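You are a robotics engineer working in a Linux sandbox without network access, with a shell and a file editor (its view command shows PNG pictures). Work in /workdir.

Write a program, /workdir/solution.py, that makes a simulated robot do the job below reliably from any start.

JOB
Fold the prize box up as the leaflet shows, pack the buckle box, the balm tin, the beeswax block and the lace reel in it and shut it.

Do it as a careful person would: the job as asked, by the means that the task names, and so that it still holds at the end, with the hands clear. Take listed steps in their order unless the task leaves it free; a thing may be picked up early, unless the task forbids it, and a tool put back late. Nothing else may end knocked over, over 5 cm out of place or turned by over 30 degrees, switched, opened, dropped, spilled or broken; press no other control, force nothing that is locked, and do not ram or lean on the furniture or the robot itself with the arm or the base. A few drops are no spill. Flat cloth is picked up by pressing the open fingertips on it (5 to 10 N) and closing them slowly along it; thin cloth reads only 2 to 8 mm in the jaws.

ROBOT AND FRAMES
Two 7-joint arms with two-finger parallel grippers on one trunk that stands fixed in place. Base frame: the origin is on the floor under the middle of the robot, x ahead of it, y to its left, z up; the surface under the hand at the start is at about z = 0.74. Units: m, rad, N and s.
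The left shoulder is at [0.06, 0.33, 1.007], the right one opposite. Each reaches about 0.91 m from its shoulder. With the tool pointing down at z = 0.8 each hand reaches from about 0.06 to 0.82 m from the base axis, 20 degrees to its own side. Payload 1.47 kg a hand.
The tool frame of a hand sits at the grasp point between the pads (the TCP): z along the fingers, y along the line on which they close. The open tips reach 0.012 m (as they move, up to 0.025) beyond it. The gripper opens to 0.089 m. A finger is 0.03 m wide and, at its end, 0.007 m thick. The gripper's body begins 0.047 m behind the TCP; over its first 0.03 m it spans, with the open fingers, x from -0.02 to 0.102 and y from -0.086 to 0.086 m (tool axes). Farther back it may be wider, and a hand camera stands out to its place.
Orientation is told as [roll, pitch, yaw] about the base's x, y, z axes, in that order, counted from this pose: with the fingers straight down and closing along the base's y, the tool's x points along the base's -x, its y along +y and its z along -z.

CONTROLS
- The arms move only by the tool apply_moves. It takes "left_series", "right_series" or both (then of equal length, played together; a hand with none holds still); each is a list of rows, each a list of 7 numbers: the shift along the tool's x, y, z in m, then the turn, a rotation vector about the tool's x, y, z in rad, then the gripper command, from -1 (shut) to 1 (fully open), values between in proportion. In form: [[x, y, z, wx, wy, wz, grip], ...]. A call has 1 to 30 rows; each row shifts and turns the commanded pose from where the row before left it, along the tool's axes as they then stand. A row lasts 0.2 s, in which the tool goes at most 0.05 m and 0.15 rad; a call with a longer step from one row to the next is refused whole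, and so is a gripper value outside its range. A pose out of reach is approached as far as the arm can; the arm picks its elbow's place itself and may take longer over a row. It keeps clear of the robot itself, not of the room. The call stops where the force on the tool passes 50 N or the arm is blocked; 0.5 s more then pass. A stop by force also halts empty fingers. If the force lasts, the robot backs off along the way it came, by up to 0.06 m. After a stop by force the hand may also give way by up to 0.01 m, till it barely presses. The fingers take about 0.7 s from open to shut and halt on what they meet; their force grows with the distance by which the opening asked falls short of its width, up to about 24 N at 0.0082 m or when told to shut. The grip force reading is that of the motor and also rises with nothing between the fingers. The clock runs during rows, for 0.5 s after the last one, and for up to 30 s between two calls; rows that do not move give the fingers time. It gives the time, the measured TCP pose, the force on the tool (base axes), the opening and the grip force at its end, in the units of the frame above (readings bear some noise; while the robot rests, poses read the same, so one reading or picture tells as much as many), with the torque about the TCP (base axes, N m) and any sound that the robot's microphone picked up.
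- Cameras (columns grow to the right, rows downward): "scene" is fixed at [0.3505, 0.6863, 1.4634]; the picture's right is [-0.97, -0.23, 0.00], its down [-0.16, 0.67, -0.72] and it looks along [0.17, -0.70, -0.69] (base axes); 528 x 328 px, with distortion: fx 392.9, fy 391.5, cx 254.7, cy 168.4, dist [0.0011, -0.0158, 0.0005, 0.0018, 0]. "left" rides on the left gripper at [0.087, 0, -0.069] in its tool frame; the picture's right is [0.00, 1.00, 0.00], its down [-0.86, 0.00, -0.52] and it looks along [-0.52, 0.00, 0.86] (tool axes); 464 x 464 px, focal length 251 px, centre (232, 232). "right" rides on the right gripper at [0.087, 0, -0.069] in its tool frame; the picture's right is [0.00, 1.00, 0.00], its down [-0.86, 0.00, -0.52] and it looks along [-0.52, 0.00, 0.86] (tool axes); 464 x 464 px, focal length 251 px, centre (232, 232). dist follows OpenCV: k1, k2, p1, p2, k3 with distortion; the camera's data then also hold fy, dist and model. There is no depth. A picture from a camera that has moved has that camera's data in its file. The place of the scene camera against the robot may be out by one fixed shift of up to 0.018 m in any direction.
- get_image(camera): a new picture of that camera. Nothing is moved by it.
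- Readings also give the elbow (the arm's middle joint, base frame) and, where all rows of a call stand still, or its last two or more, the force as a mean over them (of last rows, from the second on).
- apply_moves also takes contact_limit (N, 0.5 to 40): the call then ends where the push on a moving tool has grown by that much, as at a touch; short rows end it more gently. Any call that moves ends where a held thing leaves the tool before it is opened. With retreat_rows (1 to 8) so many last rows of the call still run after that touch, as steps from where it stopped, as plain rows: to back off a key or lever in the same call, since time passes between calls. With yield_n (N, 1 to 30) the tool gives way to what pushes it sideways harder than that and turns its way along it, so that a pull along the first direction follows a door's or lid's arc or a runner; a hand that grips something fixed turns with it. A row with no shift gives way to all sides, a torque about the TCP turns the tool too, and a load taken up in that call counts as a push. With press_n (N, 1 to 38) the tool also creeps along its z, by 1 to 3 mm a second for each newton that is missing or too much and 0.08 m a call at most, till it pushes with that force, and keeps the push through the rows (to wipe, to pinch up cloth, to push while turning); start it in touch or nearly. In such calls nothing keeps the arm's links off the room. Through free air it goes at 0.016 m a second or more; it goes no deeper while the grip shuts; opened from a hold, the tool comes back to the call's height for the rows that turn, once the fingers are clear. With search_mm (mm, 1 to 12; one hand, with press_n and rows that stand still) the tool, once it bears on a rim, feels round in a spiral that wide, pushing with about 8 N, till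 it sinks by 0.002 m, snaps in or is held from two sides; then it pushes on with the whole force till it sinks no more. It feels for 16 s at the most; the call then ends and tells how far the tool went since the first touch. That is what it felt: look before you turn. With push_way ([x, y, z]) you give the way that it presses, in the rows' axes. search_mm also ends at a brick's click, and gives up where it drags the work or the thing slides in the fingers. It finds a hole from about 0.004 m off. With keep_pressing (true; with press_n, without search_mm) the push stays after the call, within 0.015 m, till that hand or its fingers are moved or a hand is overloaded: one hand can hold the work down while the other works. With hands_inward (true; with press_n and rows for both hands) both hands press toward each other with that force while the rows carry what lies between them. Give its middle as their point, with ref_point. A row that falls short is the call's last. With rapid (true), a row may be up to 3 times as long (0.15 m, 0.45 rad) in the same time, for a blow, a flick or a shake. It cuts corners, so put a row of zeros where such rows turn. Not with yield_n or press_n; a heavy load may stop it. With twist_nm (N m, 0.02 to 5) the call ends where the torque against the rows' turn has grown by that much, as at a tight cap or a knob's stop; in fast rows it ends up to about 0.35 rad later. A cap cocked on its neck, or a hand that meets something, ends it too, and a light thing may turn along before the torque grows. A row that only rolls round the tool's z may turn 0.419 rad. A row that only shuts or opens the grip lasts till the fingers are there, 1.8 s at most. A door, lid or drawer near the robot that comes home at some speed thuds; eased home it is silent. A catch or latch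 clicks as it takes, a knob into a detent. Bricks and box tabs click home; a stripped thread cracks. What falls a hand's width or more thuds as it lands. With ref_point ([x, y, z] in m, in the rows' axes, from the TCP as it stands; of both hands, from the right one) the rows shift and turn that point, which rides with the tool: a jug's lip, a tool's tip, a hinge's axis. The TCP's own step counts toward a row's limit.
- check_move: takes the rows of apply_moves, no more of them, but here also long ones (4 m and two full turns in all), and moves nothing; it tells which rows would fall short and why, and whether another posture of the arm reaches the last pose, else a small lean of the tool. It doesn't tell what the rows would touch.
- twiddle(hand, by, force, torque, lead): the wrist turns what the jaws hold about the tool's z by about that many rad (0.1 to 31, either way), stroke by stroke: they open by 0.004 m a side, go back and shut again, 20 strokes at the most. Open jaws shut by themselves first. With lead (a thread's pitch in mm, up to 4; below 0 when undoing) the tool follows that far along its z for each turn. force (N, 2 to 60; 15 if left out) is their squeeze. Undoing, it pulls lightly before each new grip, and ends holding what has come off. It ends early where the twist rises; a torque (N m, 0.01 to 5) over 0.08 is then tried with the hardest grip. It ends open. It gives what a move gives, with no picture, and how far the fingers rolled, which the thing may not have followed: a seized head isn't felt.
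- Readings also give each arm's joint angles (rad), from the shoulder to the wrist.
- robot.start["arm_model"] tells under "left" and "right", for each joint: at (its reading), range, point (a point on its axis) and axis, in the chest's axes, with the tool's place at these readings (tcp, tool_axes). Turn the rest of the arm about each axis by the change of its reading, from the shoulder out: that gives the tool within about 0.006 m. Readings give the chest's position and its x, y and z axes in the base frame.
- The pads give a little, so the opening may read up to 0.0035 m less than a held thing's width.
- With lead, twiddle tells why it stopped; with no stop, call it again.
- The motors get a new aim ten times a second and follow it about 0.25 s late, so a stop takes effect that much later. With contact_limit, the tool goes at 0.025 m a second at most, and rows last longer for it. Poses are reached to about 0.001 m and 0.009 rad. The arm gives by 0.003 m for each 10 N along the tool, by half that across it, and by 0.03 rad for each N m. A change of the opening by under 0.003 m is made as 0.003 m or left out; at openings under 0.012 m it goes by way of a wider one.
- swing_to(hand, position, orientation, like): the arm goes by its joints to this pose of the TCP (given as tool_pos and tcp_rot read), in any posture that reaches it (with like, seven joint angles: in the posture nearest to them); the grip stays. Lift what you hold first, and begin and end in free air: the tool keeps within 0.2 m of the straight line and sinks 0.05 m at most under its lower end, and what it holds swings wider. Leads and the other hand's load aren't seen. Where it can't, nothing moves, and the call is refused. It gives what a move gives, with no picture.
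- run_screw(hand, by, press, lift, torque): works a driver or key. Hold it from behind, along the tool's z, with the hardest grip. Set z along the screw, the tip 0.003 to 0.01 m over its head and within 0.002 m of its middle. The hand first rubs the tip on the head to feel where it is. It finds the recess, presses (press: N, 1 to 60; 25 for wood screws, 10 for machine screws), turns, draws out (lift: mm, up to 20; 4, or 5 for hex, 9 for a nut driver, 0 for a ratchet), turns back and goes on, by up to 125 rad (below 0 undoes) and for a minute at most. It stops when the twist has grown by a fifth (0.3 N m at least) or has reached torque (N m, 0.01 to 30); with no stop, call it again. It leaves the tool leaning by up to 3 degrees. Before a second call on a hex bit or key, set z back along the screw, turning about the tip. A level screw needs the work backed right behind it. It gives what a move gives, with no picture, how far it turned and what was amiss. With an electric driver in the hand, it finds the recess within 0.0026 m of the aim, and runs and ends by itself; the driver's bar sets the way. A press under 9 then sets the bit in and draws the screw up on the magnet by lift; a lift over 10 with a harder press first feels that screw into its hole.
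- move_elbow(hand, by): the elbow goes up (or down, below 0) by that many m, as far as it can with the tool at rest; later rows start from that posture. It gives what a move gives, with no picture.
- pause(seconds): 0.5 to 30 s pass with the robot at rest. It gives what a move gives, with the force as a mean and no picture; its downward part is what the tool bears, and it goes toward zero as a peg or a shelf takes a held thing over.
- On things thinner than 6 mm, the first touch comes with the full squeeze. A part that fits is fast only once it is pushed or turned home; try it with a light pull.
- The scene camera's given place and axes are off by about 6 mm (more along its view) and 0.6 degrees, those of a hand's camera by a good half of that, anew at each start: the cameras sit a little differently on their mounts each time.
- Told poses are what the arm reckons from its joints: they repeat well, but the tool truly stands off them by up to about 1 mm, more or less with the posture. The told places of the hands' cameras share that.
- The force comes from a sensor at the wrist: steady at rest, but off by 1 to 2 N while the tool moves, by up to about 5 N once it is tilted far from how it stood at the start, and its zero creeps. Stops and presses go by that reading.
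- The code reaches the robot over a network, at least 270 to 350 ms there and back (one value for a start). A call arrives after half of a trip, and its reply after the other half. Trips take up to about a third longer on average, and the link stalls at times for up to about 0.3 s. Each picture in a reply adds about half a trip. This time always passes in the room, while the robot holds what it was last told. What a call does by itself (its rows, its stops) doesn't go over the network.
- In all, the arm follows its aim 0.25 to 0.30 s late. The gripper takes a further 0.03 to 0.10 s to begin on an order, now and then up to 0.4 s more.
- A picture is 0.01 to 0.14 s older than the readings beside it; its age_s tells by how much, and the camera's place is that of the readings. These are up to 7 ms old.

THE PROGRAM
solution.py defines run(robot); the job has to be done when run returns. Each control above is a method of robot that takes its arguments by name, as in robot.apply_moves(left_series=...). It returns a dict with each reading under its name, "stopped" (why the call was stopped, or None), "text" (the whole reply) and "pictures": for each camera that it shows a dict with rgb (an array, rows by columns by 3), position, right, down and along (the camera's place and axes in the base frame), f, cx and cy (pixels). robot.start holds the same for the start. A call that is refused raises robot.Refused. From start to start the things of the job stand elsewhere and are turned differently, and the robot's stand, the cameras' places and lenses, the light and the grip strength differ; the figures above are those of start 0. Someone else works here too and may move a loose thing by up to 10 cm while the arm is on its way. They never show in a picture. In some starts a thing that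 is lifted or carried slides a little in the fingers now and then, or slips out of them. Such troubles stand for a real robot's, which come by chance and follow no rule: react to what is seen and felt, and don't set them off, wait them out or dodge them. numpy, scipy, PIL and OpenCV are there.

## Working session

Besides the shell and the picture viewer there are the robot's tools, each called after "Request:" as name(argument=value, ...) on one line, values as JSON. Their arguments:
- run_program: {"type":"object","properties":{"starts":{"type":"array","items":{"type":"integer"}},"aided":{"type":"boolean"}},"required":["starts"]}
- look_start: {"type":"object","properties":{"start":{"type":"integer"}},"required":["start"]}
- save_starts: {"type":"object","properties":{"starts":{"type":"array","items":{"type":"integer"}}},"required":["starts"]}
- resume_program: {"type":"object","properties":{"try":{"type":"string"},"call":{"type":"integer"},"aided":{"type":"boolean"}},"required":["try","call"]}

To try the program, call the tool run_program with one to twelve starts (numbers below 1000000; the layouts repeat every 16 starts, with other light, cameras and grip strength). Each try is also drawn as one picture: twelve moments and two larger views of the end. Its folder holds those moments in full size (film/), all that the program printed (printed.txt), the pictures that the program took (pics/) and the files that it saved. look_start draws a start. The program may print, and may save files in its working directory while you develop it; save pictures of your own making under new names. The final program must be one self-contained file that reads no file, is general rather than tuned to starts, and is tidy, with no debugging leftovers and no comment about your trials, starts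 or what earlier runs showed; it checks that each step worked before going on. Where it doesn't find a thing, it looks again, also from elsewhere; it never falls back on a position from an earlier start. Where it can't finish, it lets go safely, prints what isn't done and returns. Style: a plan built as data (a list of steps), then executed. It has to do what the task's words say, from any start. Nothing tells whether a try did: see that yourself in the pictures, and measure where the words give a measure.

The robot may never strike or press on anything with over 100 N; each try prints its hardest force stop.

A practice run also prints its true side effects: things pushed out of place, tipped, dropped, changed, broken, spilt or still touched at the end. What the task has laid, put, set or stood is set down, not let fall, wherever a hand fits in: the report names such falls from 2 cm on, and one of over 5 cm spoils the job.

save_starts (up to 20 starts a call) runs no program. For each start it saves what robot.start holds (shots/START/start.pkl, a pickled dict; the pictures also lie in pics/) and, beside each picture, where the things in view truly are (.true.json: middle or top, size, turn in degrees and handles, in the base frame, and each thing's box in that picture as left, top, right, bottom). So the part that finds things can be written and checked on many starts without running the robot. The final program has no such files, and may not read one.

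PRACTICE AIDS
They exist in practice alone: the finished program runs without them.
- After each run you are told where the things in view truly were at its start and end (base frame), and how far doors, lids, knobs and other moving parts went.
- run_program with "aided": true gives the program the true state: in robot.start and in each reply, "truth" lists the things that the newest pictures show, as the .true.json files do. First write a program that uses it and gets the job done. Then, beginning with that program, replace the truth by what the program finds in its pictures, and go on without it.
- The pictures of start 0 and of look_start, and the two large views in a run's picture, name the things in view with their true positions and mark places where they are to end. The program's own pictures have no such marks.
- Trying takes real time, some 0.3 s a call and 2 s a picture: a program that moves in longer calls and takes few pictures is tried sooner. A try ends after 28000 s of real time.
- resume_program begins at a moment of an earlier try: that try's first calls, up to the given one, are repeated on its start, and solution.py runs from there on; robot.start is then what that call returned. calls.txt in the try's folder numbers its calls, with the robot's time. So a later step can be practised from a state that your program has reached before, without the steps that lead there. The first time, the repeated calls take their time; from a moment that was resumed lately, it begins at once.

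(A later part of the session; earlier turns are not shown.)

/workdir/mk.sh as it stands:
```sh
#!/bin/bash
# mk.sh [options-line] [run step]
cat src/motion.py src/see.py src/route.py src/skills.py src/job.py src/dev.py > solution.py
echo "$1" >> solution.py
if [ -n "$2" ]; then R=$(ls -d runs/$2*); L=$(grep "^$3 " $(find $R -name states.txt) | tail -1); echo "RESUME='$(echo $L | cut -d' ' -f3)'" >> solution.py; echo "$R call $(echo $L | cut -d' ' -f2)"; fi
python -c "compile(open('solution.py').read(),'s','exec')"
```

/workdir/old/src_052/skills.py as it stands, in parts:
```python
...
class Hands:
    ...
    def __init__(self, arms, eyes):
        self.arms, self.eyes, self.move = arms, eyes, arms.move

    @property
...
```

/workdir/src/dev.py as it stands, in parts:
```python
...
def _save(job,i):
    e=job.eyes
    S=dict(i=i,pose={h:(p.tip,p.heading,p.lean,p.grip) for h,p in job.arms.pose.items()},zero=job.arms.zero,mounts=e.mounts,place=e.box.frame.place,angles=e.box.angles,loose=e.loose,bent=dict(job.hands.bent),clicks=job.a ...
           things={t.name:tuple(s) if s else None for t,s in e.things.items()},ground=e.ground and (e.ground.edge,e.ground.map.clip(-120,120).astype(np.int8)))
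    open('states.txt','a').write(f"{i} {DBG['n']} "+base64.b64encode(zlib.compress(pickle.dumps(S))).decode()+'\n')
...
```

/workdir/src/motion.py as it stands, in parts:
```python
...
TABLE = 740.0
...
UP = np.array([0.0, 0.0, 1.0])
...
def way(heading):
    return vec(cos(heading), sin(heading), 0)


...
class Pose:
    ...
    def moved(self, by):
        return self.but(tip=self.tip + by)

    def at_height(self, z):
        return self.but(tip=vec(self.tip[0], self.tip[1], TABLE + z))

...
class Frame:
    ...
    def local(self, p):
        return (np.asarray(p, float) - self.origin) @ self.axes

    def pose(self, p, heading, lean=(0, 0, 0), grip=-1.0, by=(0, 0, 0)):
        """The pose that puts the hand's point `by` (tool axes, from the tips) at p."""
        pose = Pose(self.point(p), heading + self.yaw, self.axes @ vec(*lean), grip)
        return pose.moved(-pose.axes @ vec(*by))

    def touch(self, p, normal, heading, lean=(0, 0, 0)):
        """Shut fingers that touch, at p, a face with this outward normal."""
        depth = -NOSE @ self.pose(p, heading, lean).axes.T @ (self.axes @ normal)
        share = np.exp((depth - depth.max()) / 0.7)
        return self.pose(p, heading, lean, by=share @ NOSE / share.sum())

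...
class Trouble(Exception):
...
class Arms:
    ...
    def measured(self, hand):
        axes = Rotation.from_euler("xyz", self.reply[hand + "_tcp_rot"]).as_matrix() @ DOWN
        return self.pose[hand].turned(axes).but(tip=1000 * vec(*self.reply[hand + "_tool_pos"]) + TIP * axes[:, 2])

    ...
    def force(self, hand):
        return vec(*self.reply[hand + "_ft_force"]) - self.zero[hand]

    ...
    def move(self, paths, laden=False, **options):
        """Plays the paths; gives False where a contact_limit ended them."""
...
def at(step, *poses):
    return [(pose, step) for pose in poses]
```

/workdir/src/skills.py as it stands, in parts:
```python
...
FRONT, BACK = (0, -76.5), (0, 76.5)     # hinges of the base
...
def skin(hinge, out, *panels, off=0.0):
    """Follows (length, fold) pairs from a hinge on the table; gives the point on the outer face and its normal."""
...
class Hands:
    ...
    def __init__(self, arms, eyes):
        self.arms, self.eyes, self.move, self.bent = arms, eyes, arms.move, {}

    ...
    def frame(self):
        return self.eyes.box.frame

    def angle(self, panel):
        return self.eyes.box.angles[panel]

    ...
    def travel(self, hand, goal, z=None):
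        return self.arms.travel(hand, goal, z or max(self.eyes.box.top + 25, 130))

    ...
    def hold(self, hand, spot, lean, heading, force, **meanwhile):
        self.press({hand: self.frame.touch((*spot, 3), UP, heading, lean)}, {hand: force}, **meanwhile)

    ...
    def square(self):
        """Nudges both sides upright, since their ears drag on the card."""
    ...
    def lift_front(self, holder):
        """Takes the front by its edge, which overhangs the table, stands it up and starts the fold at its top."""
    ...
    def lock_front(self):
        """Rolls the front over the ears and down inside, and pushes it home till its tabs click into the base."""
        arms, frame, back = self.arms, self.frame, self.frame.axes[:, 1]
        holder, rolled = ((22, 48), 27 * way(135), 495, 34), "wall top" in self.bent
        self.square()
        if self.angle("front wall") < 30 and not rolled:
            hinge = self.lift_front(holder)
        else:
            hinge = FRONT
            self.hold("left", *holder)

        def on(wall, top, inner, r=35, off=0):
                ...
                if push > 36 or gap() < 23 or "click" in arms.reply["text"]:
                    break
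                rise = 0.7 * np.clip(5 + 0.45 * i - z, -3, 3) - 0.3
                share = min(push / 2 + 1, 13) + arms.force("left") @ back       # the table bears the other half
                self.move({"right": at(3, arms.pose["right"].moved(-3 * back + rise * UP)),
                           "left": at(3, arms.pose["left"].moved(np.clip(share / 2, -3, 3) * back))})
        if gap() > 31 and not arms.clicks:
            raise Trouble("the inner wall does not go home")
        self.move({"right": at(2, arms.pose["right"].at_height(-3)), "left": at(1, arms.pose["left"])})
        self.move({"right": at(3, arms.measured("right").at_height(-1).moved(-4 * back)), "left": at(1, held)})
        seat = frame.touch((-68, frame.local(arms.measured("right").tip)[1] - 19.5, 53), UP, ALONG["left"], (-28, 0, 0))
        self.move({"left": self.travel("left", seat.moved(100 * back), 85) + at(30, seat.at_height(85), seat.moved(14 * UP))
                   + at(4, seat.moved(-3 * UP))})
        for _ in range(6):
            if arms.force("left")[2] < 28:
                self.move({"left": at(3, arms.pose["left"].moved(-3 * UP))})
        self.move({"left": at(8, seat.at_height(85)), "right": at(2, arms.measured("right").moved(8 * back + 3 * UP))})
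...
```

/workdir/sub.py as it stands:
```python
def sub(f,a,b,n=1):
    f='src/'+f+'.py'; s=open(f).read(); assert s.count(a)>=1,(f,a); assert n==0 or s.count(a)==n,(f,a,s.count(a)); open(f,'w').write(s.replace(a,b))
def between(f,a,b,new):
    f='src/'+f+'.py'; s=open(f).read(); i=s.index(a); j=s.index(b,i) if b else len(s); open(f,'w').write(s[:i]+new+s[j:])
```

```bash
cd /workdir; ls runs | tail -5; sed -E 's/ q[-0-9,]+//g' runs/063_start41/moves.txt | cut -c1-170 | head -48
```

```text
059_start35
059_start41
059_start44
059_start54
063_start41
[4] roll the front over and lock its tabs (call 139)
140 pinch t=505.2 L(-91,-0,17) e1 w36 R(238,-212,199) e1 box(-1,-2) 0/0 RS=91 LS=91 RFE=88 LFE=88 RBE=81 LBE=82 FW=52 WT=57 IW=35 
141 pinch t=507.2 L(-91,-0,18) e1 w3 box(2,-1) 0/0 
142 slide t=508.7 L(-98,18,18) e0 w3 box(-6,18) 1/0 
143 unpinch t=511.2 L(-92,1,75) e1 w36 box(-0,-1) 0/0 
144 go t=514.5 L(-301,76,201) e1 R(63,61,220) e1 box(-0,-1) 0/0 
  look 145 t=514 [ 490. -186.  -74.] s=1.00/979 err(2.3,0.8,0.0) RS=90/90 LS=91/90 RFE=84/88 LFE=75/87 RBE=78/81 LBE=84/82 FW=53/52 WT=59/56 IW=35/35
146 square t=522.4 L(-133,0,22) e1 R(133,-1,22) e1 box(-2,-1) -0/0 
147 square t=525.0 L(-108,0,38) e1 R(108,-0,37) e1 box(-0,-0) -0/0 
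148 square t=526.9 L(-124,0,80) e0 R(124,-1,80) e1 box(-0,-0) -0/0 
149 press t=531.2 L(31,39,15) e1 box(-0,-0) -0/0 
150 press t=532.7 L(32,40,9) e6 lF(-2,-0,7) box(1,0) -0/0 
151 press t=534.0 L(33,40,9) e12 lF(-6,-2,15) box(1,0) -0/0 
152 press t=535.5 L(34,41,9) e18 lF(-9,-4,23) box(2,1) -0/0 
153 press t=536.8 L(34,41,9) e23 lF(-10,-5,27) box(2,1) -0/0 
154 press t=537.9 L(35,42,9) e26 lF(-11,-5,31) box(4,2) -0/0 
155 lock_front t=545.6 lF(-9,-4,30) R(49,-110,125) e0 box(5,2) -0/0 
156 lock_front t=548.6 lF(-7,-3,29) R(33,-132,52) e0 box(5,2) -0/0 
157 lock_front t=555.5 lF(-6,-2,29) R(34,-24,34) e1 box(6,3) -0/0 
158 lock_front t=557.6 lF(-6,-3,28) R(34,-35,10) e1 box(6,3) -0/0 
159 lock_front t=559.0 L(38,43,9) e27 lF(-5,-2,28) R(33,-38,8) e1 box(6,3) -0/0 
160 lock_front t=560.3 L(38,43,9) e27 lF(-5,-1,28) R(34,-41,6) e1 box(6,3) -0/0 
161 lock_front t=561.7 L(38,43,9) e27 lF(-4,-1,27) R(33,-44,6) e1 box(6,3) -0/0 FW=50 
162 lock_front t=563.1 L(38,43,9) e27 lF(-4,-1,27) R(33,-47,5) e1 rF(-1,1,1) box(6,3) -0/0 FW=47 
163 lock_front t=564.5 L(38,43,9) e27 lF(-4,-1,28) R(33,-50,6) e0 box(6,3) -0/0 FW=45 
164 lock_front t=565.8 L(38,43,9) e27 lF(-4,-1,27) R(34,-54,7) e1 box(6,3) -0/0 
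165 lock_front t=567.8 L(38,43,9) e27 lF(-3,-0,27) R(34,-53,3) e6 rF(1,-6,17) box(6,3) -0/0 FW=41 WT=61 IW=36 
166 lock_front t=569.1 L(38,43,9) e27 lF(-3,-1,27) R(34,-53,3) e6 rF(-1,2,8) box(6,3) -0/0 
167 lock_front t=574.2 L(-55,-72,58) e1 lF(-0,1,3) rF(-1,1,9) box(6,3) -0/0 RFE=86 LFE=86 FW=26 WT=80 IW=48 
168 lock_front t=575.3 L(-55,-72,57) e3 lF(-1,0,7) rF(-1,1,9) box(6,3) -0/0 
169 lock_front t=576.5 L(-55,-72,57) e6 lF(-3,0,11) rF(-1,1,9) box(6,3) -0/0 RFE=87 
170 lock_front t=577.6 L(-55,-72,57) e9 lF(-4,-0,15) rF(-1,2,8) box(6,3) -0/0 
171 lock_front t=578.7 L(-55,-72,57) e12 lF(-6,-2,20) rF(-1,1,8) box(6,3) -0/0 LFE=87 
172 lock_front t=579.9 L(-55,-71,56) e14 lF(-9,-2,24) rF(-1,2,8) box(6,3) -0/0 
173 lock_front t=581.0 L(-54,-69,54) e16 lF(-7,-0,25) rF(-1,1,8) box(6,3) -0/0 RFE=89 LFE=89 WT=82 
174 lock_front t=584.1 L(-56,-72,85) e1 R(34,-46,6) e0 box(6,4) -0/0 FW=40 WT=56 IW=35 
175 go t=588.3 L(-301,75,200) e1 R(64,60,219) e1 box(6,4) -0/0 
176 unwind t=592.0 R(64,60,219) e0 box(6,4) -0/0 
178 go t=594.6 L(-301,76,200) e0 R(-24,110,237) e1 box(6,4) -0/0 
  look 179 t=595 [ 497. -192.  -74.] s=0.94/2531 err(0.8,1.0,-0.2) LFE=86/88 FW=64/40
180 square t=602.8 L(-134,-0,21) e1 R(133,-1,22) e1 box(-1,-1) 0/0 
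181 square t=605.3 L(-108,0,38) e1 R(108,0,37) e1 box(-1,-1) 0/0 
182 square t=607.2 L(-125,-0,79) e1 R(125,0,80) e1 box(-1,-1) 0/0 
183 press t=611.6 L(31,39,15) e0 box(-1,-1) 0/0 
184 press t=613.1 L(32,40,9) e7 lF(-3,-0,8) box(0,-0) 0/0 
185 press t=614.4 L(33,41,9) e12 lF(-6,-2,15) box(1,-1) 0/0 
186 press t=615.7 L(34,41,9) e18 lF(-9,-3,23) box(2,0) 0/0 
187 press t=617.0 L(35,41,9) e23 lF(-9,-4,27) box(3,1) 0/0 
```

```bash
cd /workdir && cat > ed.py <<'EOF'
from sub import *
between('skills','''        holder, rolled = ((22, 48)''','''        self.move({"right": at(2, arms.pose["right"].at_height(-3))''','''        holder, hinge, pushes = ((22, 48), 27 * way(135), 495, 34), FRONT, [0]
        roll = [(46, 15, 0, 35, 6), (65, 28, 3), (85, 36, 6), (90, 50, 8), (90, 80, 10), (90, 90, 35)]
        curled = self.curled or self.angle("wall top") > 45
        if curled:                      # the finger has to stay near the top till the ears hold the curl
            roll = [(20, 60, 35, 15, 6), (50, 60, 35, 15), (90, 80, 10, 5, 2), (90, 90, 20, 10), (90, 90, 35, 22), (90, 90, 45)]
        self.square()
        if self.angle("front wall") < 30 and not curled:
            hinge = self.lift_front(holder)
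        else:
            self.hold("left", *holder)

        def on(wall, top, inner, r=35, off=0):
            lean = np.interp(wall + top + inner, [100, 180, 220], [16, 4, -2])
            return frame.touch(*skin((33, hinge[1]), 270, (49, wall), (6.7, top), (r, inner), off=off), 270, lean * way(270))

        def gap():
            return frame.local(arms.measured("right").tip)[1] - hinge[1]

        held = arms.pose["left"]
        self.move({"right": self.travel("right", on(*roll[0]), 125) + at(20, on(*roll[0]))})
        self.move({"right": at(5, *[on(*k) for k in roll[1:] + [(90, 90, 55, 42), (90, 90, 66, 44)]])})
        with suppress(Trouble):         # the jolt with which the wall snaps through may end a call
            for i in range(16):
                pushes.append(arms.force("right") @ back)
                if pushes[-1] > 36 or gap() < 23 or "click" in arms.reply["text"]:
                    break
                rise = 0.7 * np.clip(TABLE + 5 + 0.45 * i - arms.measured("right").tip[2], -3, 3) - 0.3
                share = min(pushes[-1] / 2 + 1, 13) + arms.force("left") @ back         # the table bears the rest
                self.move({"right": at(3, arms.pose["right"].moved(-3 * back + rise * UP)),
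                           "left": at(3, arms.pose["left"].moved(np.clip(share / 2, -3, 3) * back))})
        self.curled |= max(pushes) > 5
        if not arms.clicks and (gap() > 31 or max(pushes) < 5):
            raise Trouble("the inner wall does not go home")
''')
sub('skills','''        self.arms, self.eyes, self.move, self.bent = arms, eyes, arms.move, {}''','''        self.arms, self.eyes, self.move = arms, eyes, arms.move
        self.bent, self.curled = {}, False''')
EOF
python ed.py; bash mk.sh "UNTIL=4; KEEP=False
_l0=_load
def _load(job):
    i=_l0(job); job.hands.curled=True; job.eyes.box=Box(Frame(473,-195,-75),{**job.eyes.box.angles,'front wall':52,'wall top':57,'inner wall':35}); job.eyes.loose+=['front wall','wall top']; return i" 059_start41 4
```

```text
runs/059_start41 call 139
```

Request:
resume_program(try="059_start41", call=186, aided=true)

```text
start 41: the program ran to its end; ended at 599 s after 44 calls; force stops 0; side effects: none; picture: runs/064_start41/film.png
truly, at the start (base frame, m): prize box middle [0.541, -0.157, 0.741], turned 159.0 degrees; buckle box middle [0.742, 0.161, 0.762], turned 126.0 degrees; prize box inside top [0.541, -0.159, 0.743], turned 159.0 degrees; balm tin middle [0.831, 0.226, 0.762], turned 126.0 degrees; beeswax block middle [0.772, 0.307, 0.761], turned 126.0 degrees; lace reel middle [0.683, 0.242, 0.762], turned 126.0 degrees; prize box right side middle [0.432, -0.117, 0.741], turned to 0.0 degrees (shut 90.0, open 0.0); prize box right back ear middle [0.397, -0.211, 0.741], turned to 0.0 degrees (shut 90.0, open 0.0); prize box back wall middle [0.505, -0.252, 0.741], turned to -0.0 degrees (shut 90.0, open 0.0); prize box right front ear middle [0.469, -0.021, 0.741],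 turned to -0.0 degrees (shut 90.0, open 0.0); prize box right lid wing middle [0.372, -0.308, 0.741], turned to 0.0 degrees (shut 90.0, open 0.0); prize box front wall middle [0.577, -0.063, 0.741], turned to -0.0 degrees (shut 90.0, open 0.0); prize box lid middle [0.472, -0.342, 0.741], turned to -0.0 degrees (shut 90.0, open 0.0); prize box wall top middle [0.587, -0.037, 0.741], turned to -0.0 degrees (shut 90.0, open 0.0); prize box left side middle [0.65, -0.198, 0.741], turned to 0.0 degrees (shut 90.0, open 0.0); prize box inner wall middle [0.596, -0.011, 0.741], turned to -0.0 degrees (shut 90.0, open 0.0)
truly, at the end (base frame, m): prize box middle [0.49, -0.195, 0.742], turned -75.0 degrees; buckle box middle [0.742, 0.161, 0.762], turned 126.0 degrees; prize box inside top [0.492, -0.194, 0.743], turned -75.0 degrees; balm tin middle [0.831, 0.226, 0.762], turned 126.0 degrees; beeswax block middle [0.772, 0.307, 0.761], turned 126.0 degrees; lace reel middle [0.683, 0.242, 0.762], turned 126.0 degrees; prize box left back ear middle [0.548, -0.113, 0.765], turned to 81.8 degrees (shut 90.0, open 0.0); prize box right back ear middle [0.582, -0.236, 0.766], turned to 80.6 degrees (shut 90.0, open 0.0); prize box back wall middle [0.588, -0.168, 0.742], turned to 0.0 degrees (shut 90.0, open 0.0); prize box left side middle [0.466, -0.107, 0.766], turned to 91.5 degrees (shut 90.0, open 0.0); prize box lid middle [0.68, -0.142, 0.742], turned to -0.0 degrees (shut 90.0, open 0.0); prize box wall top middle [0.419, -0.214, 0.791], turned to 89.1 degrees (shut 90.0, open 0.0); prize box left lid wing middle [0.655, -0.04, 0.742], turned to 0.1 degrees (shut 90.0, open 0.0); prize box right side middle [0.514, -0.282, 0.766], turned to 91.0 degrees (shut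 90.0, open 0.0); prize box inner wall middle [0.423, -0.213, 0.766], turned to 90.1 degrees (shut 90.0, open 0.0); prize box left front ear middle [0.403, -0.155, 0.765], turned to 89.6 degrees (shut 90.0, open 0.0)
truly, parts that move: prize box right side turns from 90 (shut) to 0 (open) degrees: 0 at the start, 0 to 91 on the way, 91 at the end; prize box right back ear turns from 90 (shut) to 0 (open) degrees: 0 at the start, 0 to 80.6 on the way, 80.6 at the end; prize box back wall turns from 90 (shut) to 0 (open) degrees: -0 at the start, -0 to 0.2 on the way, 0 at the end; prize box right front ear turns from 90 (shut) to 0 (open) degrees: -0 at the start, -0 to 89.8 on the way, 89.6 at the end; prize box right lid wing turns from 90 (shut) to 0 (open) degrees: 0 at the start, 0 to 0 on the way, 0 at the end; prize box front wall turns from 90 (shut) to 0 (open) degrees: -0 at the start, -0 to 90.3 on the way, 89.4 at the end; prize box lid turns from 90 (shut) to 0 (open) degrees: -0 at the start, -0.1 to -0 on the way, -0 at the end; prize box wall top turns from 90 (shut) to 0 (open) degrees: -0 at the start, -0 to 89.1 on the way, 89.1 at the end
  look 145 t=514 [ 490. -186.  -74.] s=0.99/958 err(1.2,0.7,0.0) RS=91/90 LS=90/90 RFE=84/88 LFE=75/87 RBE=78/81 LBE=85/82 FW=53/52 WT=60/0 IW=35/35
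```

```bash
cd /workdir; R=$(ls -d runs/* | tail -1); sed -E 's/ q[-0-9,]+//g' $R/moves.txt | cut -c1-170 | sed -n 16,50p
```

```text
154 press t=537.6 L(35,42,9) e26 lF(-12,-5,30) box(4,1) -0/0 
155 lock_front t=544.5 lF(-8,-4,29) R(48,-115,125) e1 box(6,2) -0/0 
156 lock_front t=547.6 lF(-7,-4,29) R(33,-139,38) e1 box(6,2) -0/0 
157 lock_front t=554.5 lF(-6,-3,29) R(33,-24,35) e10 rF(-1,2,18) box(6,2) -0/0 LS=92 RFE=89 LFE=97 FW=82 IW=83 
158 lock_front t=556.3 lF(-5,-3,28) R(33,-35,10) e0 rF(1,2,-0) box(6,2) -0/0 LFE=90 FW=88 
159 lock_front t=557.6 L(38,43,9) e27 lF(-5,-2,28) R(33,-38,8) e1 rF(0,2,1) box(6,2) -0/0 
160 lock_front t=559.0 L(38,43,9) e27 lF(-5,-2,28) R(33,-40,7) e3 rF(-1,5,2) box(6,2) -0/0 
161 lock_front t=560.3 L(38,43,9) e27 lF(-5,-2,28) R(33,-40,7) e6 rF(-1,8,4) box(6,2) -0/0 
162 lock_front t=561.7 L(38,43,9) e26 lF(-4,-4,28) R(33,-40,7) e8 rF(-1,12,3) box(7,2) -0/0 
163 lock_front t=563.1 L(38,42,9) e26 lF(-6,-6,29) R(33,-41,7) e10 rF(-2,14,4) box(7,2) -0/0 IW=86 
164 lock_front t=564.5 L(38,42,9) e27 lF(-7,-7,30) R(33,-44,7) e11 rF(-1,16,2) box(7,2) -0/0 IW=93 
165 lock_front t=565.8 L(38,42,9) e27 lF(-7,-9,30) R(33,-46,7) e11 rF(-0,17,2) box(7,2) -0/0 IW=100 
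166 lock_front t=567.1 L(38,42,9) e27 lF(-7,-9,30) R(33,-50,7) e10 rF(-1,16,2) box(7,2) -0/0 FW=90 IW=108 
167 lock_front t=568.5 L(39,42,9) e27 lF(-8,-10,31) R(33,-53,7) e10 rF(-1,18,0) box(8,1) -0/0 
168 lock_front t=569.8 L(40,40,9) e28 lF(-7,-12,31) R(34,-55,7) e11 rF(2,21,-2) box(8,-1) -1/0 
169 lock_front t=571.6 L(40,40,9) e28 lF(-6,-12,30) R(34,-55,4) e13 rF(1,15,7) box(8,-1) -1/0 IW=100 heard: click, click
170 lock_front t=573.7 L(40,39,9) e27 lF(-1,-4,27) R(34,-55,3) e6 rF(0,6,6) box(8,-1) -1/0 
171 lock_front t=578.8 L(-55,-75,59) e2 lF(-1,-0,4) rF(-0,3,9) box(8,-2) -1/0 
172 lock_front t=579.9 L(-55,-75,59) e5 lF(-3,-0,9) rF(-0,3,9) box(8,-2) -1/0 
173 lock_front t=581.0 L(-55,-74,59) e8 lF(-4,-2,13) rF(0,4,8) box(8,-2) -1/0 
174 lock_front t=582.2 L(-55,-74,59) e11 lF(-7,-3,18) rF(0,4,8) box(9,-2) -1/0 IW=97 
175 lock_front t=583.3 L(-55,-74,58) e13 lF(-8,-3,21) rF(0,4,8) box(9,-2) -1/0 IW=96 
176 lock_front t=584.4 L(-55,-74,58) e16 lF(-9,-4,26) rF(1,4,8) box(9,-2) -1/0 IW=93 
177 lock_front t=585.5 L(-55,-74,58) e19 lF(-12,-5,31) rF(1,5,8) box(9,-2) -1/0 IW=90 
178 lock_front t=587.8 L(-56,-75,85) e1 R(34,-48,6) e1 box(9,-2) -1/0 
179 go t=592.0 L(-302,76,201) e1 R(65,60,220) e1 box(9,-2) -1/0 
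180 unwind t=595.8 R(64,60,219) e0 box(9,-2) -1/0 
182 go t=598.3 L(-301,76,200) e0 R(-23,110,236) e0 box(9,-2) -1/0 WT=89 
  look 183 t=598 [ 491. -195.  -75.] s=0.98/2439 err(0.6,1.3,0.4)
```

```bash
cd /workdir && sed -i 's/bent=dict(job.hands.bent),/bent=dict(job.hands.bent),curled=job.hands.curled,/; s/job.hands.bent=S\[.bent.\];/job.hands.bent=S["bent"]; job.hands.curled=S.get("curled",False);/' src/dev.py && bash mk.sh "" && cp -r src old/src_065
```

```text
(no output)
```

Request:
run_program(starts=[70,57,1025,1055,1004,1034,1056,50,51,52,53,61], aided=true)

```text
start 70: the program ran to its end; ended at 965 s after 379 calls; force stops 0; side effects: none; picture: runs/065_start70/film.png
truly, at the start (base frame, m): prize box middle [0.367, -0.328, 0.741], turned -153.0 degrees; buckle box middle [0.571, 0.062, 0.762], turned -118.0 degrees; prize box inside top [0.368, -0.33, 0.743], turned -153.0 degrees; balm tin middle [0.474, 0.115, 0.762], turned -118.0 degrees; beeswax block middle [0.427, 0.027, 0.761], turned -118.0 degrees; lace reel middle [0.524, -0.026, 0.762], turned -118.0 degrees; prize box left side middle [0.47, -0.275, 0.741], turned to 0.0 degrees (shut 90.0, open 0.0); prize box back wall middle [0.414, -0.418, 0.741], turned to -0.0 degrees (shut 90.0, open 0.0); prize box left back ear middle [0.516, -0.365, 0.741], turned to 0.0 degrees (shut 90.0, open 0.0); small prize board middle [0.503, 0.042, 0.746], turned -118.0 degrees; prize box front wall middle [0.321, -0.238, 0.741], turned to -0.0 degrees (shut 90.0, open 0.0); prize box left front ear middle [0.423, -0.184, 0.741], turned to -0.0 degrees (shut 90.0, open 0.0); prize box wall top middle [0.308, -0.214, 0.741], turned to -0.0 degrees (shut 90.0, open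 0.0); prize box right side middle [0.264, -0.382, 0.741], turned to 0.0 degrees (shut 90.0, open 0.0); prize box lid middle [0.458, -0.504, 0.741], turned to 0.0 degrees (shut 90.0, open 0.0); prize box left lid wing middle [0.553, -0.458, 0.741], turned to 0.0 degrees (shut 90.0, open 0.0)
truly, at the end (base frame, m): prize box middle [0.398, -0.191, 0.741], turned 164.0 degrees; lace reel middle [0.361, -0.152, 0.753], turned -90.0 degrees; prize box back wall middle [0.376, -0.266, 0.766], turned to 87.1 degrees (shut 90.0, open 0.0); prize box lid middle [0.396, -0.198, 0.795], turned to 89.2 degrees (shut 90.0, open 0.0); prize box left side middle [0.487, -0.217, 0.766], turned to 89.1 degrees (shut 90.0, open 0.0); small prize board middle [0.503, 0.042, 0.746], turned -118.0 degrees; prize box right lid wing middle [0.315, -0.17, 0.777], turned to 92.0 degrees (shut 90.0, open 0.0); prize box right side middle [0.31, -0.165, 0.766], turned to 89.1 degrees (shut 90.0, open 0.0); prize box wall top middle [0.419, -0.121, 0.791], turned to 79.0 degrees (shut 90.0, open 0.0); prize box front wall middle [0.42, -0.117, 0.766], turned to 89.5 degrees (shut 90.0, open 0.0)
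truly, parts that move: prize box left side turns from 90 (shut) to 0 (open) degrees: 0 at the start, 0 to 151.7 on the way, 89.1 at the end; prize box back wall turns from 90 (shut) to 0 (open) degrees: -0 at the start, -0.3 to 90.5 on the way, 87.1 at the end; prize box left back ear turns from 90 (shut) to 0 (open) degrees: 0 at the start, -48.7 to 152.1 on the way, 89.4 at the end; prize box front wall turns from 90 (shut) to 0 (open) degrees: -0 at the start, -0 to 91.3 on the way, 89.5 at the end; prize box left front ear turns from 90 (shut) to 0 (open) degrees: -0 at the start, -48.7 to 143.1 on the way, 89.6 at the end; prize box wall top turns from 90 (shut) to 0 (open) degrees: -0 at the start, -0 to 87.2 on the way, 79 at the end; prize box right side turns from 90 (shut) to 0 (open) degrees: 0 at the start, 0 to 153.5 on the way, 89.1 at the end; prize box lid turns from 90 (shut) to 0 (open) degrees: 0 at the start, -3.1 to 89.4 on the way, 89.2 at the end
  look 18 t=45 [ 377. -302. -100.] s=0.95/884 err(-3.5,-5.2,-0.6)

start 57: the program ran to its end; ended at 976 s after 382 calls; force stops 0; side effects: none; picture: runs/065_start57/film.png
truly, at the start (base frame, m): prize box middle [0.541, -0.157, 0.741], turned 159.0 degrees; buckle box middle [0.742, 0.161, 0.762], turned 126.0 degrees; prize box inside top [0.541, -0.159, 0.743], turned 159.0 degrees; balm tin middle [0.831, 0.226, 0.762], turned 126.0 degrees; beeswax block middle [0.772, 0.307, 0.761], turned 126.0 degrees; lace reel middle [0.683, 0.242, 0.762], turned 126.0 degrees; prize box right side middle [0.432, -0.117, 0.741], turned to 0.0 degrees (shut 90.0, open 0.0); prize box right back ear middle [0.397, -0.211, 0.741], turned to 0.0 degrees (shut 90.0, open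 0.0); prize box back wall middle [0.505, -0.252, 0.741], turned to -0.0 degrees (shut 90.0, open 0.0); prize box right front ear middle [0.469, -0.021, 0.741], turned to -0.0 degrees (shut 90.0, open 0.0); prize box front wall middle [0.577, -0.063, 0.741], turned to -0.0 degrees (shut 90.0, open 0.0); prize box right lid wing middle [0.372, -0.308, 0.741], turned to 0.0 degrees (shut 90.0, open 0.0); prize box wall top middle [0.587, -0.037, 0.741], turned to -0.0 degrees (shut 90.0, open 0.0); prize box lid middle [0.472, -0.342, 0.741], turned to -0.0 degrees (shut 90.0, open 0.0); prize box inner wall middle [0.596, -0.011, 0.741], turned to -0.0 degrees (shut 90.0, open 0.0); prize box left side middle [0.65, -0.198, 0.741], turned to 0.0 degrees (shut 90.0, open 0.0)
truly, at the end (base frame, m): lace reel middle [0.447, -0.089, 0.753], turned 171.0 degrees; prize box back wall middle [0.491, -0.191, 0.766], turned to 87.2 degrees (shut 90.0, open 0.0); prize box lid middle [0.491, -0.12, 0.794], turned to 90.1 degrees (shut 90.0, open 0.0); prize box left side middle [0.583, -0.113, 0.766], turned to 89.2 degrees (shut 90.0, open 0.0); prize box right lid wing middle [0.406, -0.116, 0.775], turned to 95.1 degrees (shut 90.0, open 0.0); prize box right side middle [0.399, -0.113, 0.766], turned to 89.2 degrees (shut 90.0, open 0.0); prize box wall top middle [0.491, -0.039, 0.791], turned to 87.1 degrees (shut 90.0, open 0.0); prize box front wall middle [0.491, -0.036, 0.766], turned to 89.4 degrees (shut 90.0, open 0.0); small prize board middle [0.753, 0.231, 0.746], turned 126.0 degrees
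truly, parts that move: prize box right side turns from 90 (shut) to 0 (open) degrees: 0 at the start, 0 to 152.4 on the way, 89.2 at the end; prize box right back ear turns from 90 (shut) to 0 (open) degrees: 0 at the start, -51.2 to 143.8 on the way, 89.4 at the end; prize box back wall turns from 90 (shut) to 0 (open) degrees: -0 at the start, -0 to 90.5 on the way, 87.2 at the end; prize box right front ear turns from 90 (shut) to 0 (open) degrees: -0 at the start, -51.2 to 140.8 on the way, 89.6 at the end; prize box front wall turns from 90 (shut) to 0 (open) degrees: -0 at the start, -0 to 90.9 on the way, 89.4 at the end; prize box right lid wing turns from 90 (shut) to 0 (open) degrees: 0 at the start, 0 to 158.9 on the way, 95.1 at the end; prize box wall top turns from 90 (shut) to 0 (open) degrees: -0 at the start, -0 to 97.4 on the way, 87.1 at the end; prize box lid turns from 90 (shut) to 0 (open) degrees: -0 at the start, -2.6 to 90.3 on the way, 90.1 at the end
  look 20 t=43 [ 534. -133. -149.] s=0.98/973 err(6.9,1.1,-0.2)
  look 30 t=68 [ 513. -100. -104.] s=0.97/841 err(7.3,0.3,0.2)
  look 39 t=89 [506. -93. -93.] s=0.97/932 err(7.2,-0.8,0.3)
   ! fold 643.1 stopped in row 2 (left hand): the held thing left the tool; the commanded pose is now the measured one
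  look 379 t=966 [ 490. -119. -181.] s=0.83/2175 err(0.8,6.4,-0.7) BW=92/87 LID=78/90 FL=79/89

start 1025: the program ran to its end; ended at 969 s after 384 calls; force stops 0; side effects: none; picture: runs/065_start1025/film.png
truly, at the start (base frame, m): prize box middle [0.475, -0.101, 0.741], turned -73.0 degrees; buckle box middle [0.593, 0.257, 0.762], turned -73.0 degrees; prize box inside top [0.477, -0.1, 0.743], turned -73.0 degrees; balm tin middle [0.488, 0.224, 0.762], turned -73.0 degrees; beeswax block middle [0.518, 0.129, 0.761], turned -73.0 degrees; lace reel middle [0.623, 0.162, 0.762], turned -73.0 degrees; prize box front wall middle [0.378, -0.131, 0.741], turned to -0.0 degrees (shut 90.0, open 0.0); prize box left side middle [0.441, 0.01, 0.741], turned to 0.0 degrees (shut 90.0, open 0.0); prize box wall top middle [0.352, -0.139, 0.741], turned to -0.0 degrees (shut 90.0, open 0.0); prize box back wall middle [0.572, -0.071, 0.741], turned to -0.0 degrees (shut 90.0, open 0.0); prize box right side middle [0.51, -0.212, 0.741], turned to 0.0 degrees (shut 90.0, open 0.0); prize box left front ear middle [0.343, -0.021, 0.741], turned to -0.0 degrees (shut 90.0, open 0.0); prize box inner wall middle [0.326, -0.147, 0.741], turned to -0.0 degrees (shut 90.0, open 0.0); prize box right front ear middle [0.412, -0.242, 0.741], turned to -0.0 degrees (shut 90.0, open 0.0); prize box left back ear middle [0.537, 0.04, 0.741], turned to 0.0 degrees (shut 90.0, open 0.0); prize box right back ear middle [0.606, -0.182, 0.741], turned to 0.0 degrees (shut 90.0, open 0.0)
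truly, at the end (base frame, m): prize box middle [0.454, -0.095, 0.741], turned 180.0 degrees; lace reel middle [0.412, -0.072, 0.753], turned -28.0 degrees; prize box back wall middle [0.454, -0.173, 0.766], turned to 87.2 degrees (shut 90.0, open 0.0); prize box lid middle [0.454, -0.102, 0.794], turned to 89.7 degrees (shut 90.0, open 0.0); prize box right back ear middle [0.39, -0.168, 0.766], turned to 89.4 degrees (shut 90.0, open 0.0); prize box left side middle [0.546, -0.095, 0.766], turned to 89.7 degrees (shut 90.0, open 0.0); small prize board middle [0.56, 0.194, 0.746], turned -73.0 degrees; prize box right lid wing middle [0.369, -0.098, 0.776], turned to 93.4 degrees (shut 90.0, open 0.0); prize box right side middle [0.363, -0.095, 0.766], turned to 89.2 degrees (shut 90.0, open 0.0); prize box lid flap middle [0.455, -0.03, 0.778], turned to 89.3 degrees (shut 90.0, open 0.0); prize box wall top middle [0.455, -0.022, 0.791], turned to 87.4 degrees (shut 90.0, open 0.0); prize box front wall middle [0.455, -0.018, 0.766], turned to 89.4 degrees (shut 90.0, open 0.0)
truly, parts that move: prize box front wall turns from 90 (shut) to 0 (open) degrees: -0 at the start, -0 to 90.6 on the way, 89.4 at the end; prize box left side turns from 90 (shut) to 0 (open) degrees: 0 at the start, 0 to 154.9 on the way, 89.7 at the end; prize box wall top turns from 90 (shut) to 0 (open) degrees: -0 at the start, -1.4 to 97.9 on the way, 87.4 at the end; prize box back wall turns from 90 (shut) to 0 (open) degrees: -0 at the start, -0 to 90.5 on the way, 87.2 at the end; prize box right side turns from 90 (shut) to 0 (open) degrees: 0 at the start, 0 to 155.2 on the way, 89.2 at the end; prize box left front ear turns from 90 (shut) to 0 (open) degrees: -0 at the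 start, -59.7 to 148.5 on the way, 89.6 at the end; prize box inner wall turns from 90 (shut) to 0 (open) degrees: -0 at the start, -2.1 to 107.2 on the way, 91.7 at the end; prize box right front ear turns from 90 (shut) to 0 (open) degrees: -0 at the start, -60.7 to 142.2 on the way, 89.6 at the end
   ! pack 780.2 stopped in row 8 (left hand): the held thing left the tool; the commanded pose is now the measured one
pack the balm tin: stopped in row 8 (left hand): the held thing left the tool; the commanded pose is now the measured one

start 1055: the program ran to its end; ended at 910 s after 351 calls; force stops 0; side effects: none; picture: runs/065_start1055/film.png
truly, at the start (base frame, m): prize box middle [0.459, -0.035, 0.741], turned -147.0 degrees; buckle box middle [0.631, 0.281, 0.762], turned -144.0 degrees; prize box inside top [0.46, -0.036, 0.743], turned -147.0 degrees; balm tin middle [0.566, 0.37, 0.762], turned -144.0 degrees; beeswax block middle [0.485, 0.311, 0.761], turned -144.0 degrees; lace reel middle [0.55, 0.222, 0.762], turned -144.0 degrees; prize box back wall middle [0.515, -0.12, 0.741], turned to -0.0 degrees (shut 90.0, open 0.0); prize box right side middle [0.362, -0.098, 0.741], turned to 0.0 degrees (shut 90.0, open 0.0); prize box front wall middle [0.404, 0.05, 0.741], turned to -0.0 degrees (shut 90.0, open 0.0); prize box left side middle [0.557, 0.029, 0.741], turned to 0.0 degrees (shut 90.0, open 0.0); prize box right back ear middle [0.417, -0.182, 0.741], turned to 0.0 degrees (shut 90.0, open 0.0); prize box wall top middle [0.389, 0.074, 0.741], turned to -0.0 degrees (shut 90.0, open 0.0); prize box left back ear middle [0.611, -0.056, 0.741], turned to 0.0 degrees (shut 90.0, open 0.0); prize box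 right front ear middle [0.306, -0.012, 0.741], turned to -0.0 degrees (shut 90.0, open 0.0); prize box left front ear middle [0.501, 0.114, 0.741], turned to -0.0 degrees (shut 90.0, open 0.0); prize box inner wall middle [0.374, 0.097, 0.741], turned to -0.0 degrees (shut 90.0, open 0.0)
truly, at the end (base frame, m): prize box middle [0.372, -0.062, 0.741], turned 180.0 degrees; lace reel middle [0.327, -0.036, 0.753], turned -99.0 degrees; prize box back wall middle [0.371, -0.14, 0.766], turned to 87.2 degrees (shut 90.0, open 0.0); prize box lid middle [0.372, -0.07, 0.793], turned to 90.4 degrees (shut 90.0, open 0.0); prize box left side middle [0.464, -0.063, 0.766], turned to 89.7 degrees (shut 90.0, open 0.0); prize box right lid wing middle [0.286, -0.065, 0.775], turned to 93.3 degrees (shut 90.0, open 0.0); prize box right side middle [0.28, -0.062, 0.766], turned to 89.3 degrees (shut 90.0, open 0.0); small prize board middle [0.561, 0.292, 0.746], turned -144.0 degrees; prize box wall top middle [0.372, 0.011, 0.791], turned to 89.5 degrees (shut 90.0, open 0.0); prize box front wall middle [0.372, 0.014, 0.766], turned to 89.4 degrees (shut 90.0, open 0.0); box leaflet middle [0.855, -0.133, 0.873], turned -76.0 degrees
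truly, parts that move: prize box back wall turns from 90 (shut) to 0 (open) degrees: -0 at the start, -0 to 90.5 on the way, 87.2 at the end; prize box right side turns from 90 (shut) to 0 (open) degrees: 0 at the start, 0 to 153.9 on the way, 89.3 at the end; prize box front wall turns from 90 (shut) to 0 (open) degrees: -0 at the start, -0 to 90.9 on the way, 89.4 at the end; prize box left side turns from 90 (shut) to 0 (open) degrees: 0 at the start, 0 to 154.6 on the way, 89.7 at the end; prize box right back ear turns from 90 (shut) to 0 (open) degrees: 0 at the start, -56.3 to 146.4 on the way, 89.4 at the end; prize box wall top turns from 90 (shut) to 0 (open) degrees: -0 at the start, -0.4 to 98 on the way, 89.5 at the end; prize box left back ear turns from 90 (shut) to 0 (open) degrees: 0 at the start, -58.4 to 146.6 on the way, 89.4 at the end; prize box right front ear turns from 90 (shut) to 0 (open) degrees: -0 at the start, -56.4 to 141.3 on the way, 89.6 at the end
  look 16 t=41 [357. -31. -96.] s=0.73/809 err(4.2,-10.6,0.2)
  look 348 t=900 [ 371.  -70. -181.] s=0.84/2408 err(1.4,7.9,-0.7) BW=96/87 LID=76/90 FL=80/89

start 1004: the program ran to its end; ended at 1272 s after 512 calls; force stops 0; side effects: none; picture: runs/065_start1004/film.png
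truly, at the start (base frame, m): prize box middle [0.41, -0.2, 0.741], turned -68.0 degrees; buckle box middle [0.571, 0.085, 0.762], turned 95.0 degrees; prize box inside top [0.412, -0.2, 0.743], turned -68.0 degrees; balm tin middle [0.681, 0.094, 0.762], turned 95.0 degrees; beeswax block middle [0.673, 0.194, 0.761], turned 95.0 degrees; lace reel middle [0.563, 0.185, 0.762], turned 95.0 degrees; small prize board middle [0.617, 0.139, 0.746], turned 95.0 degrees; prize box left lid wing middle [0.558, -0.028, 0.741], turned to 0.0 degrees (shut 90.0, open 0.0); prize box left back ear middle [0.461, -0.056, 0.741], turned to 0.0 degrees (shut 90.0, open 0.0); prize box back wall middle [0.504, -0.163, 0.741], turned to -0.0 degrees (shut 90.0, open 0.0); prize box left side middle [0.368, -0.092, 0.741], turned to 0.0 degrees (shut 90.0, open 0.0); prize box front wall middle [0.316, -0.238, 0.741], turned to -0.0 degrees (shut 90.0, open 0.0); prize box right side middle [0.453, -0.309, 0.741], turned to 0.0 degrees (shut 90.0, open 0.0); prize box right back ear middle [0.547, -0.271, 0.741], turned to 0.0 degrees (shut 90.0, open 0.0); prize box wall top middle [0.29, -0.248, 0.741], turned to -0.0 degrees (shut 90.0, open 0.0); prize box left front ear middle [0.272, -0.13, 0.741], turned to -0.0 degrees (shut 90.0, open 0.0)
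truly, at the end (base frame, m): prize box middle [0.388, -0.153, 0.741], turned -180.0 degrees; beeswax block middle [0.505, 0.004, 0.755], turned 137.0 degrees; lace reel middle [0.563, 0.185, 0.762], turned 95.0 degrees; prize box lid flap middle [0.389, -0.378, 0.873], turned to 74.2 degrees (shut 90.0, open 0.0); prize box lid middle [0.389, -0.327, 0.812], turned to -0.3 degrees (shut 90.0, open 0.0); prize box right lid wing middle [0.303, -0.319, 0.829], turned to 94.9 degrees (shut 90.0, open 0.0); prize box left lid wing middle [0.475, -0.319, 0.829], turned to 93.0 degrees (shut 90.0, open 0.0); prize box back wall middle [0.389, -0.249, 0.756], turned to 36.2 degrees (shut 90.0, open 0.0); prize box right back ear middle [0.324, -0.229, 0.766], turned to 84.6 degrees (shut 90.0, open 0.0); small prize board middle [0.617, 0.139, 0.746], turned 95.0 degrees; prize box right side middle [0.297, -0.153, 0.766], turned to 89.2 degrees (shut 90.0, open 0.0); blue t-shirt middle [0.582, -0.769, 0.772], its own corners (two of the hem, then the upper outer ends) [[0.661, -0.764, 0.741], [0.589, -0.773, 0.741], [0.533, -0.671, 0.741], [0.637, -0.846, 0.741]], the middle of its top edge [0.498, -0.747, 0.745], 20% lying open
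truly, parts that move: prize box left lid wing turns from 90 (shut) to 0 (open) degrees: 0 at the start, 0 to 155.7 on the way, 93 at the end; prize box left back ear turns from 90 (shut) to 0 (open) degrees: 0 at the start, -52.8 to 147.5 on the way, 85.2 at the end; prize box back wall turns from 90 (shut) to 0 (open) degrees: -0 at the start, -0 to 89.4 on the way, 36.2 at the end; prize box left side turns from 90 (shut) to 0 (open) degrees: 0 at the start, 0 to 152.9 on the way, 89.6 at the end; prize box front wall turns from 90 (shut) to 0 (open) degrees: -0 at the start, -0 to 90.8 on the way, 89.4 at the end; prize box right side turns from 90 (shut) to 0 (open) degrees: 0 at the start, 0 to 156.7 on the way, 89.2 at the end; prize box right back ear turns from 90 (shut) to 0 (open) degrees: 0 at the start, -65.4 to 144.4 on the way, 84.6 at the end; prize box wall top turns from 90 (shut) to 0 (open) degrees: -0 at the start, -0.8 to 98.1 on the way, 88.8 at the end
   ! fold 72.6 stopped in row 3 (left hand): the held thing left the tool; the commanded pose is now the measured one
   ! pack 750.7 stopped in row 4 (left hand): the held thing left the tool; the commanded pose is now the measured one
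pack the buckle box: stopped in row 4 (left hand): the held thing left the tool; the commanded pose is now the measured one
   ! pack 845.1 stopped in row 10 (left hand): the held thing left the tool; the commanded pose is now the measured one
pack the beeswax block: stopped in row 10 (left hand): the held thing left the tool; the commanded pose is now the measured one
pack the beeswax block: the beeswax block is not to be seen
pack the beeswax block: the beeswax block is not to be seen
pack the beeswax block: the beeswax block is not to be seen
pack the beeswax block: the beeswax block is not to be seen
pack the beeswax block: the beeswax block is not to be seen
Not done: pack the beeswax block; pack the lace reel; shut the lid

start 1034: the program ran to its end; ended at 945 s after 376 calls; force stops 0; side effects: none; picture: runs/065_start1034/film.png
truly, at the start (base frame, m): prize box middle [0.48, -0.256, 0.741], turned -134.0 degrees; buckle box middle [0.504, 0.136, 0.762], turned -96.0 degrees; prize box inside top [0.482, -0.257, 0.743], turned -134.0 degrees; balm tin middle [0.394, 0.147, 0.762], turned -96.0 degrees; beeswax block middle [0.384, 0.047, 0.761], turned -96.0 degrees; lace reel middle [0.494, 0.036, 0.762], turned -96.0 degrees; small prize board middle [0.449, 0.091, 0.746], turned -96.0 degrees; prize box front wall middle [0.408, -0.186, 0.741], turned to -0.0 degrees (shut 90.0, open 0.0); prize box wall top middle [0.388, -0.166, 0.741], turned to -0.0 degrees (shut 90.0, open 0.0); prize box inner wall middle [0.368, -0.147, 0.741], turned to -0.0 degrees (shut 90.0, open 0.0); prize box right front ear middle [0.326, -0.268, 0.741], turned to -0.0 degrees (shut 90.0, open 0.0); prize box left front ear middle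 [0.488, -0.102, 0.741], turned to -0.0 degrees (shut 90.0, open 0.0); prize box right side middle [0.399, -0.339, 0.741], turned to 0.0 degrees (shut 90.0, open 0.0); prize box left side middle [0.561, -0.173, 0.741], turned to 0.0 degrees (shut 90.0, open 0.0); prize box back wall middle [0.553, -0.327, 0.741], turned to -0.0 degrees (shut 90.0, open 0.0); prize box right back ear middle [0.472, -0.41, 0.741], turned to 0.0 degrees (shut 90.0, open 0.0)
truly, at the end (base frame, m): prize box middle [0.399, -0.183, 0.741], turned 180.0 degrees; lace reel middle [0.353, -0.158, 0.753], turned -51.0 degrees; prize box back wall middle [0.399, -0.261, 0.766], turned to 87.2 degrees (shut 90.0, open 0.0); prize box lid middle [0.399, -0.191, 0.794], turned to 90.2 degrees (shut 90.0, open 0.0); small prize board middle [0.449, 0.091, 0.746], turned -96.0 degrees; prize box left side middle [0.491, -0.183, 0.766], turned to 90.3 degrees (shut 90.0, open 0.0); prize box right lid wing middle [0.314, -0.187, 0.775], turned to 94.1 degrees (shut 90.0, open 0.0); prize box right side middle [0.307, -0.183, 0.766], turned to 89.2 degrees (shut 90.0, open 0.0); prize box wall top middle [0.399, -0.11, 0.791], turned to 88.9 degrees (shut 90.0, open 0.0); prize box front wall middle [0.399, -0.106, 0.766], turned to 89.4 degrees (shut 90.0, open 0.0); box leaflet middle [0.884, -0.286, 0.873], turned -84.0 degrees
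truly, parts that move: prize box front wall turns from 90 (shut) to 0 (open) degrees: -0 at the start, -0 to 90.9 on the way, 89.4 at the end; prize box wall top turns from 90 (shut) to 0 (open) degrees: -0 at the start, -0 to 97.8 on the way, 88.9 at the end; prize box inner wall turns from 90 (shut) to 0 (open) degrees: -0 at the start, -0 to 100.8 on the way, 90.2 at the end; prize box right front ear turns from 90 (shut) to 0 (open) degrees: -0 at the start, -52.8 to 140.3 on the way, 89.6 at the end; prize box left front ear turns from 90 (shut) to 0 (open) degrees: -0 at the start, -52.8 to 142.7 on the way, 89.6 at the end; prize box right side turns from 90 (shut) to 0 (open) degrees: 0 at the start, 0 to 152.9 on the way, 89.2 at the end; prize box left side turns from 90 (shut) to 0 (open) degrees: 0 at the start, 0 to 152.9 on the way, 90.3 at the end; prize box back wall turns from 90 (shut) to 0 (open) degrees: -0 at the start, -0.2 to 90.5 on the way, 87.2 at the end
   ! fold 97.5 stopped in row 4 (left hand): the held thing left the tool; the commanded pose is now the measured one
   ! fold 619.3 stopped in row 4 (left hand): the held thing left the tool; the commanded pose is now the measured one

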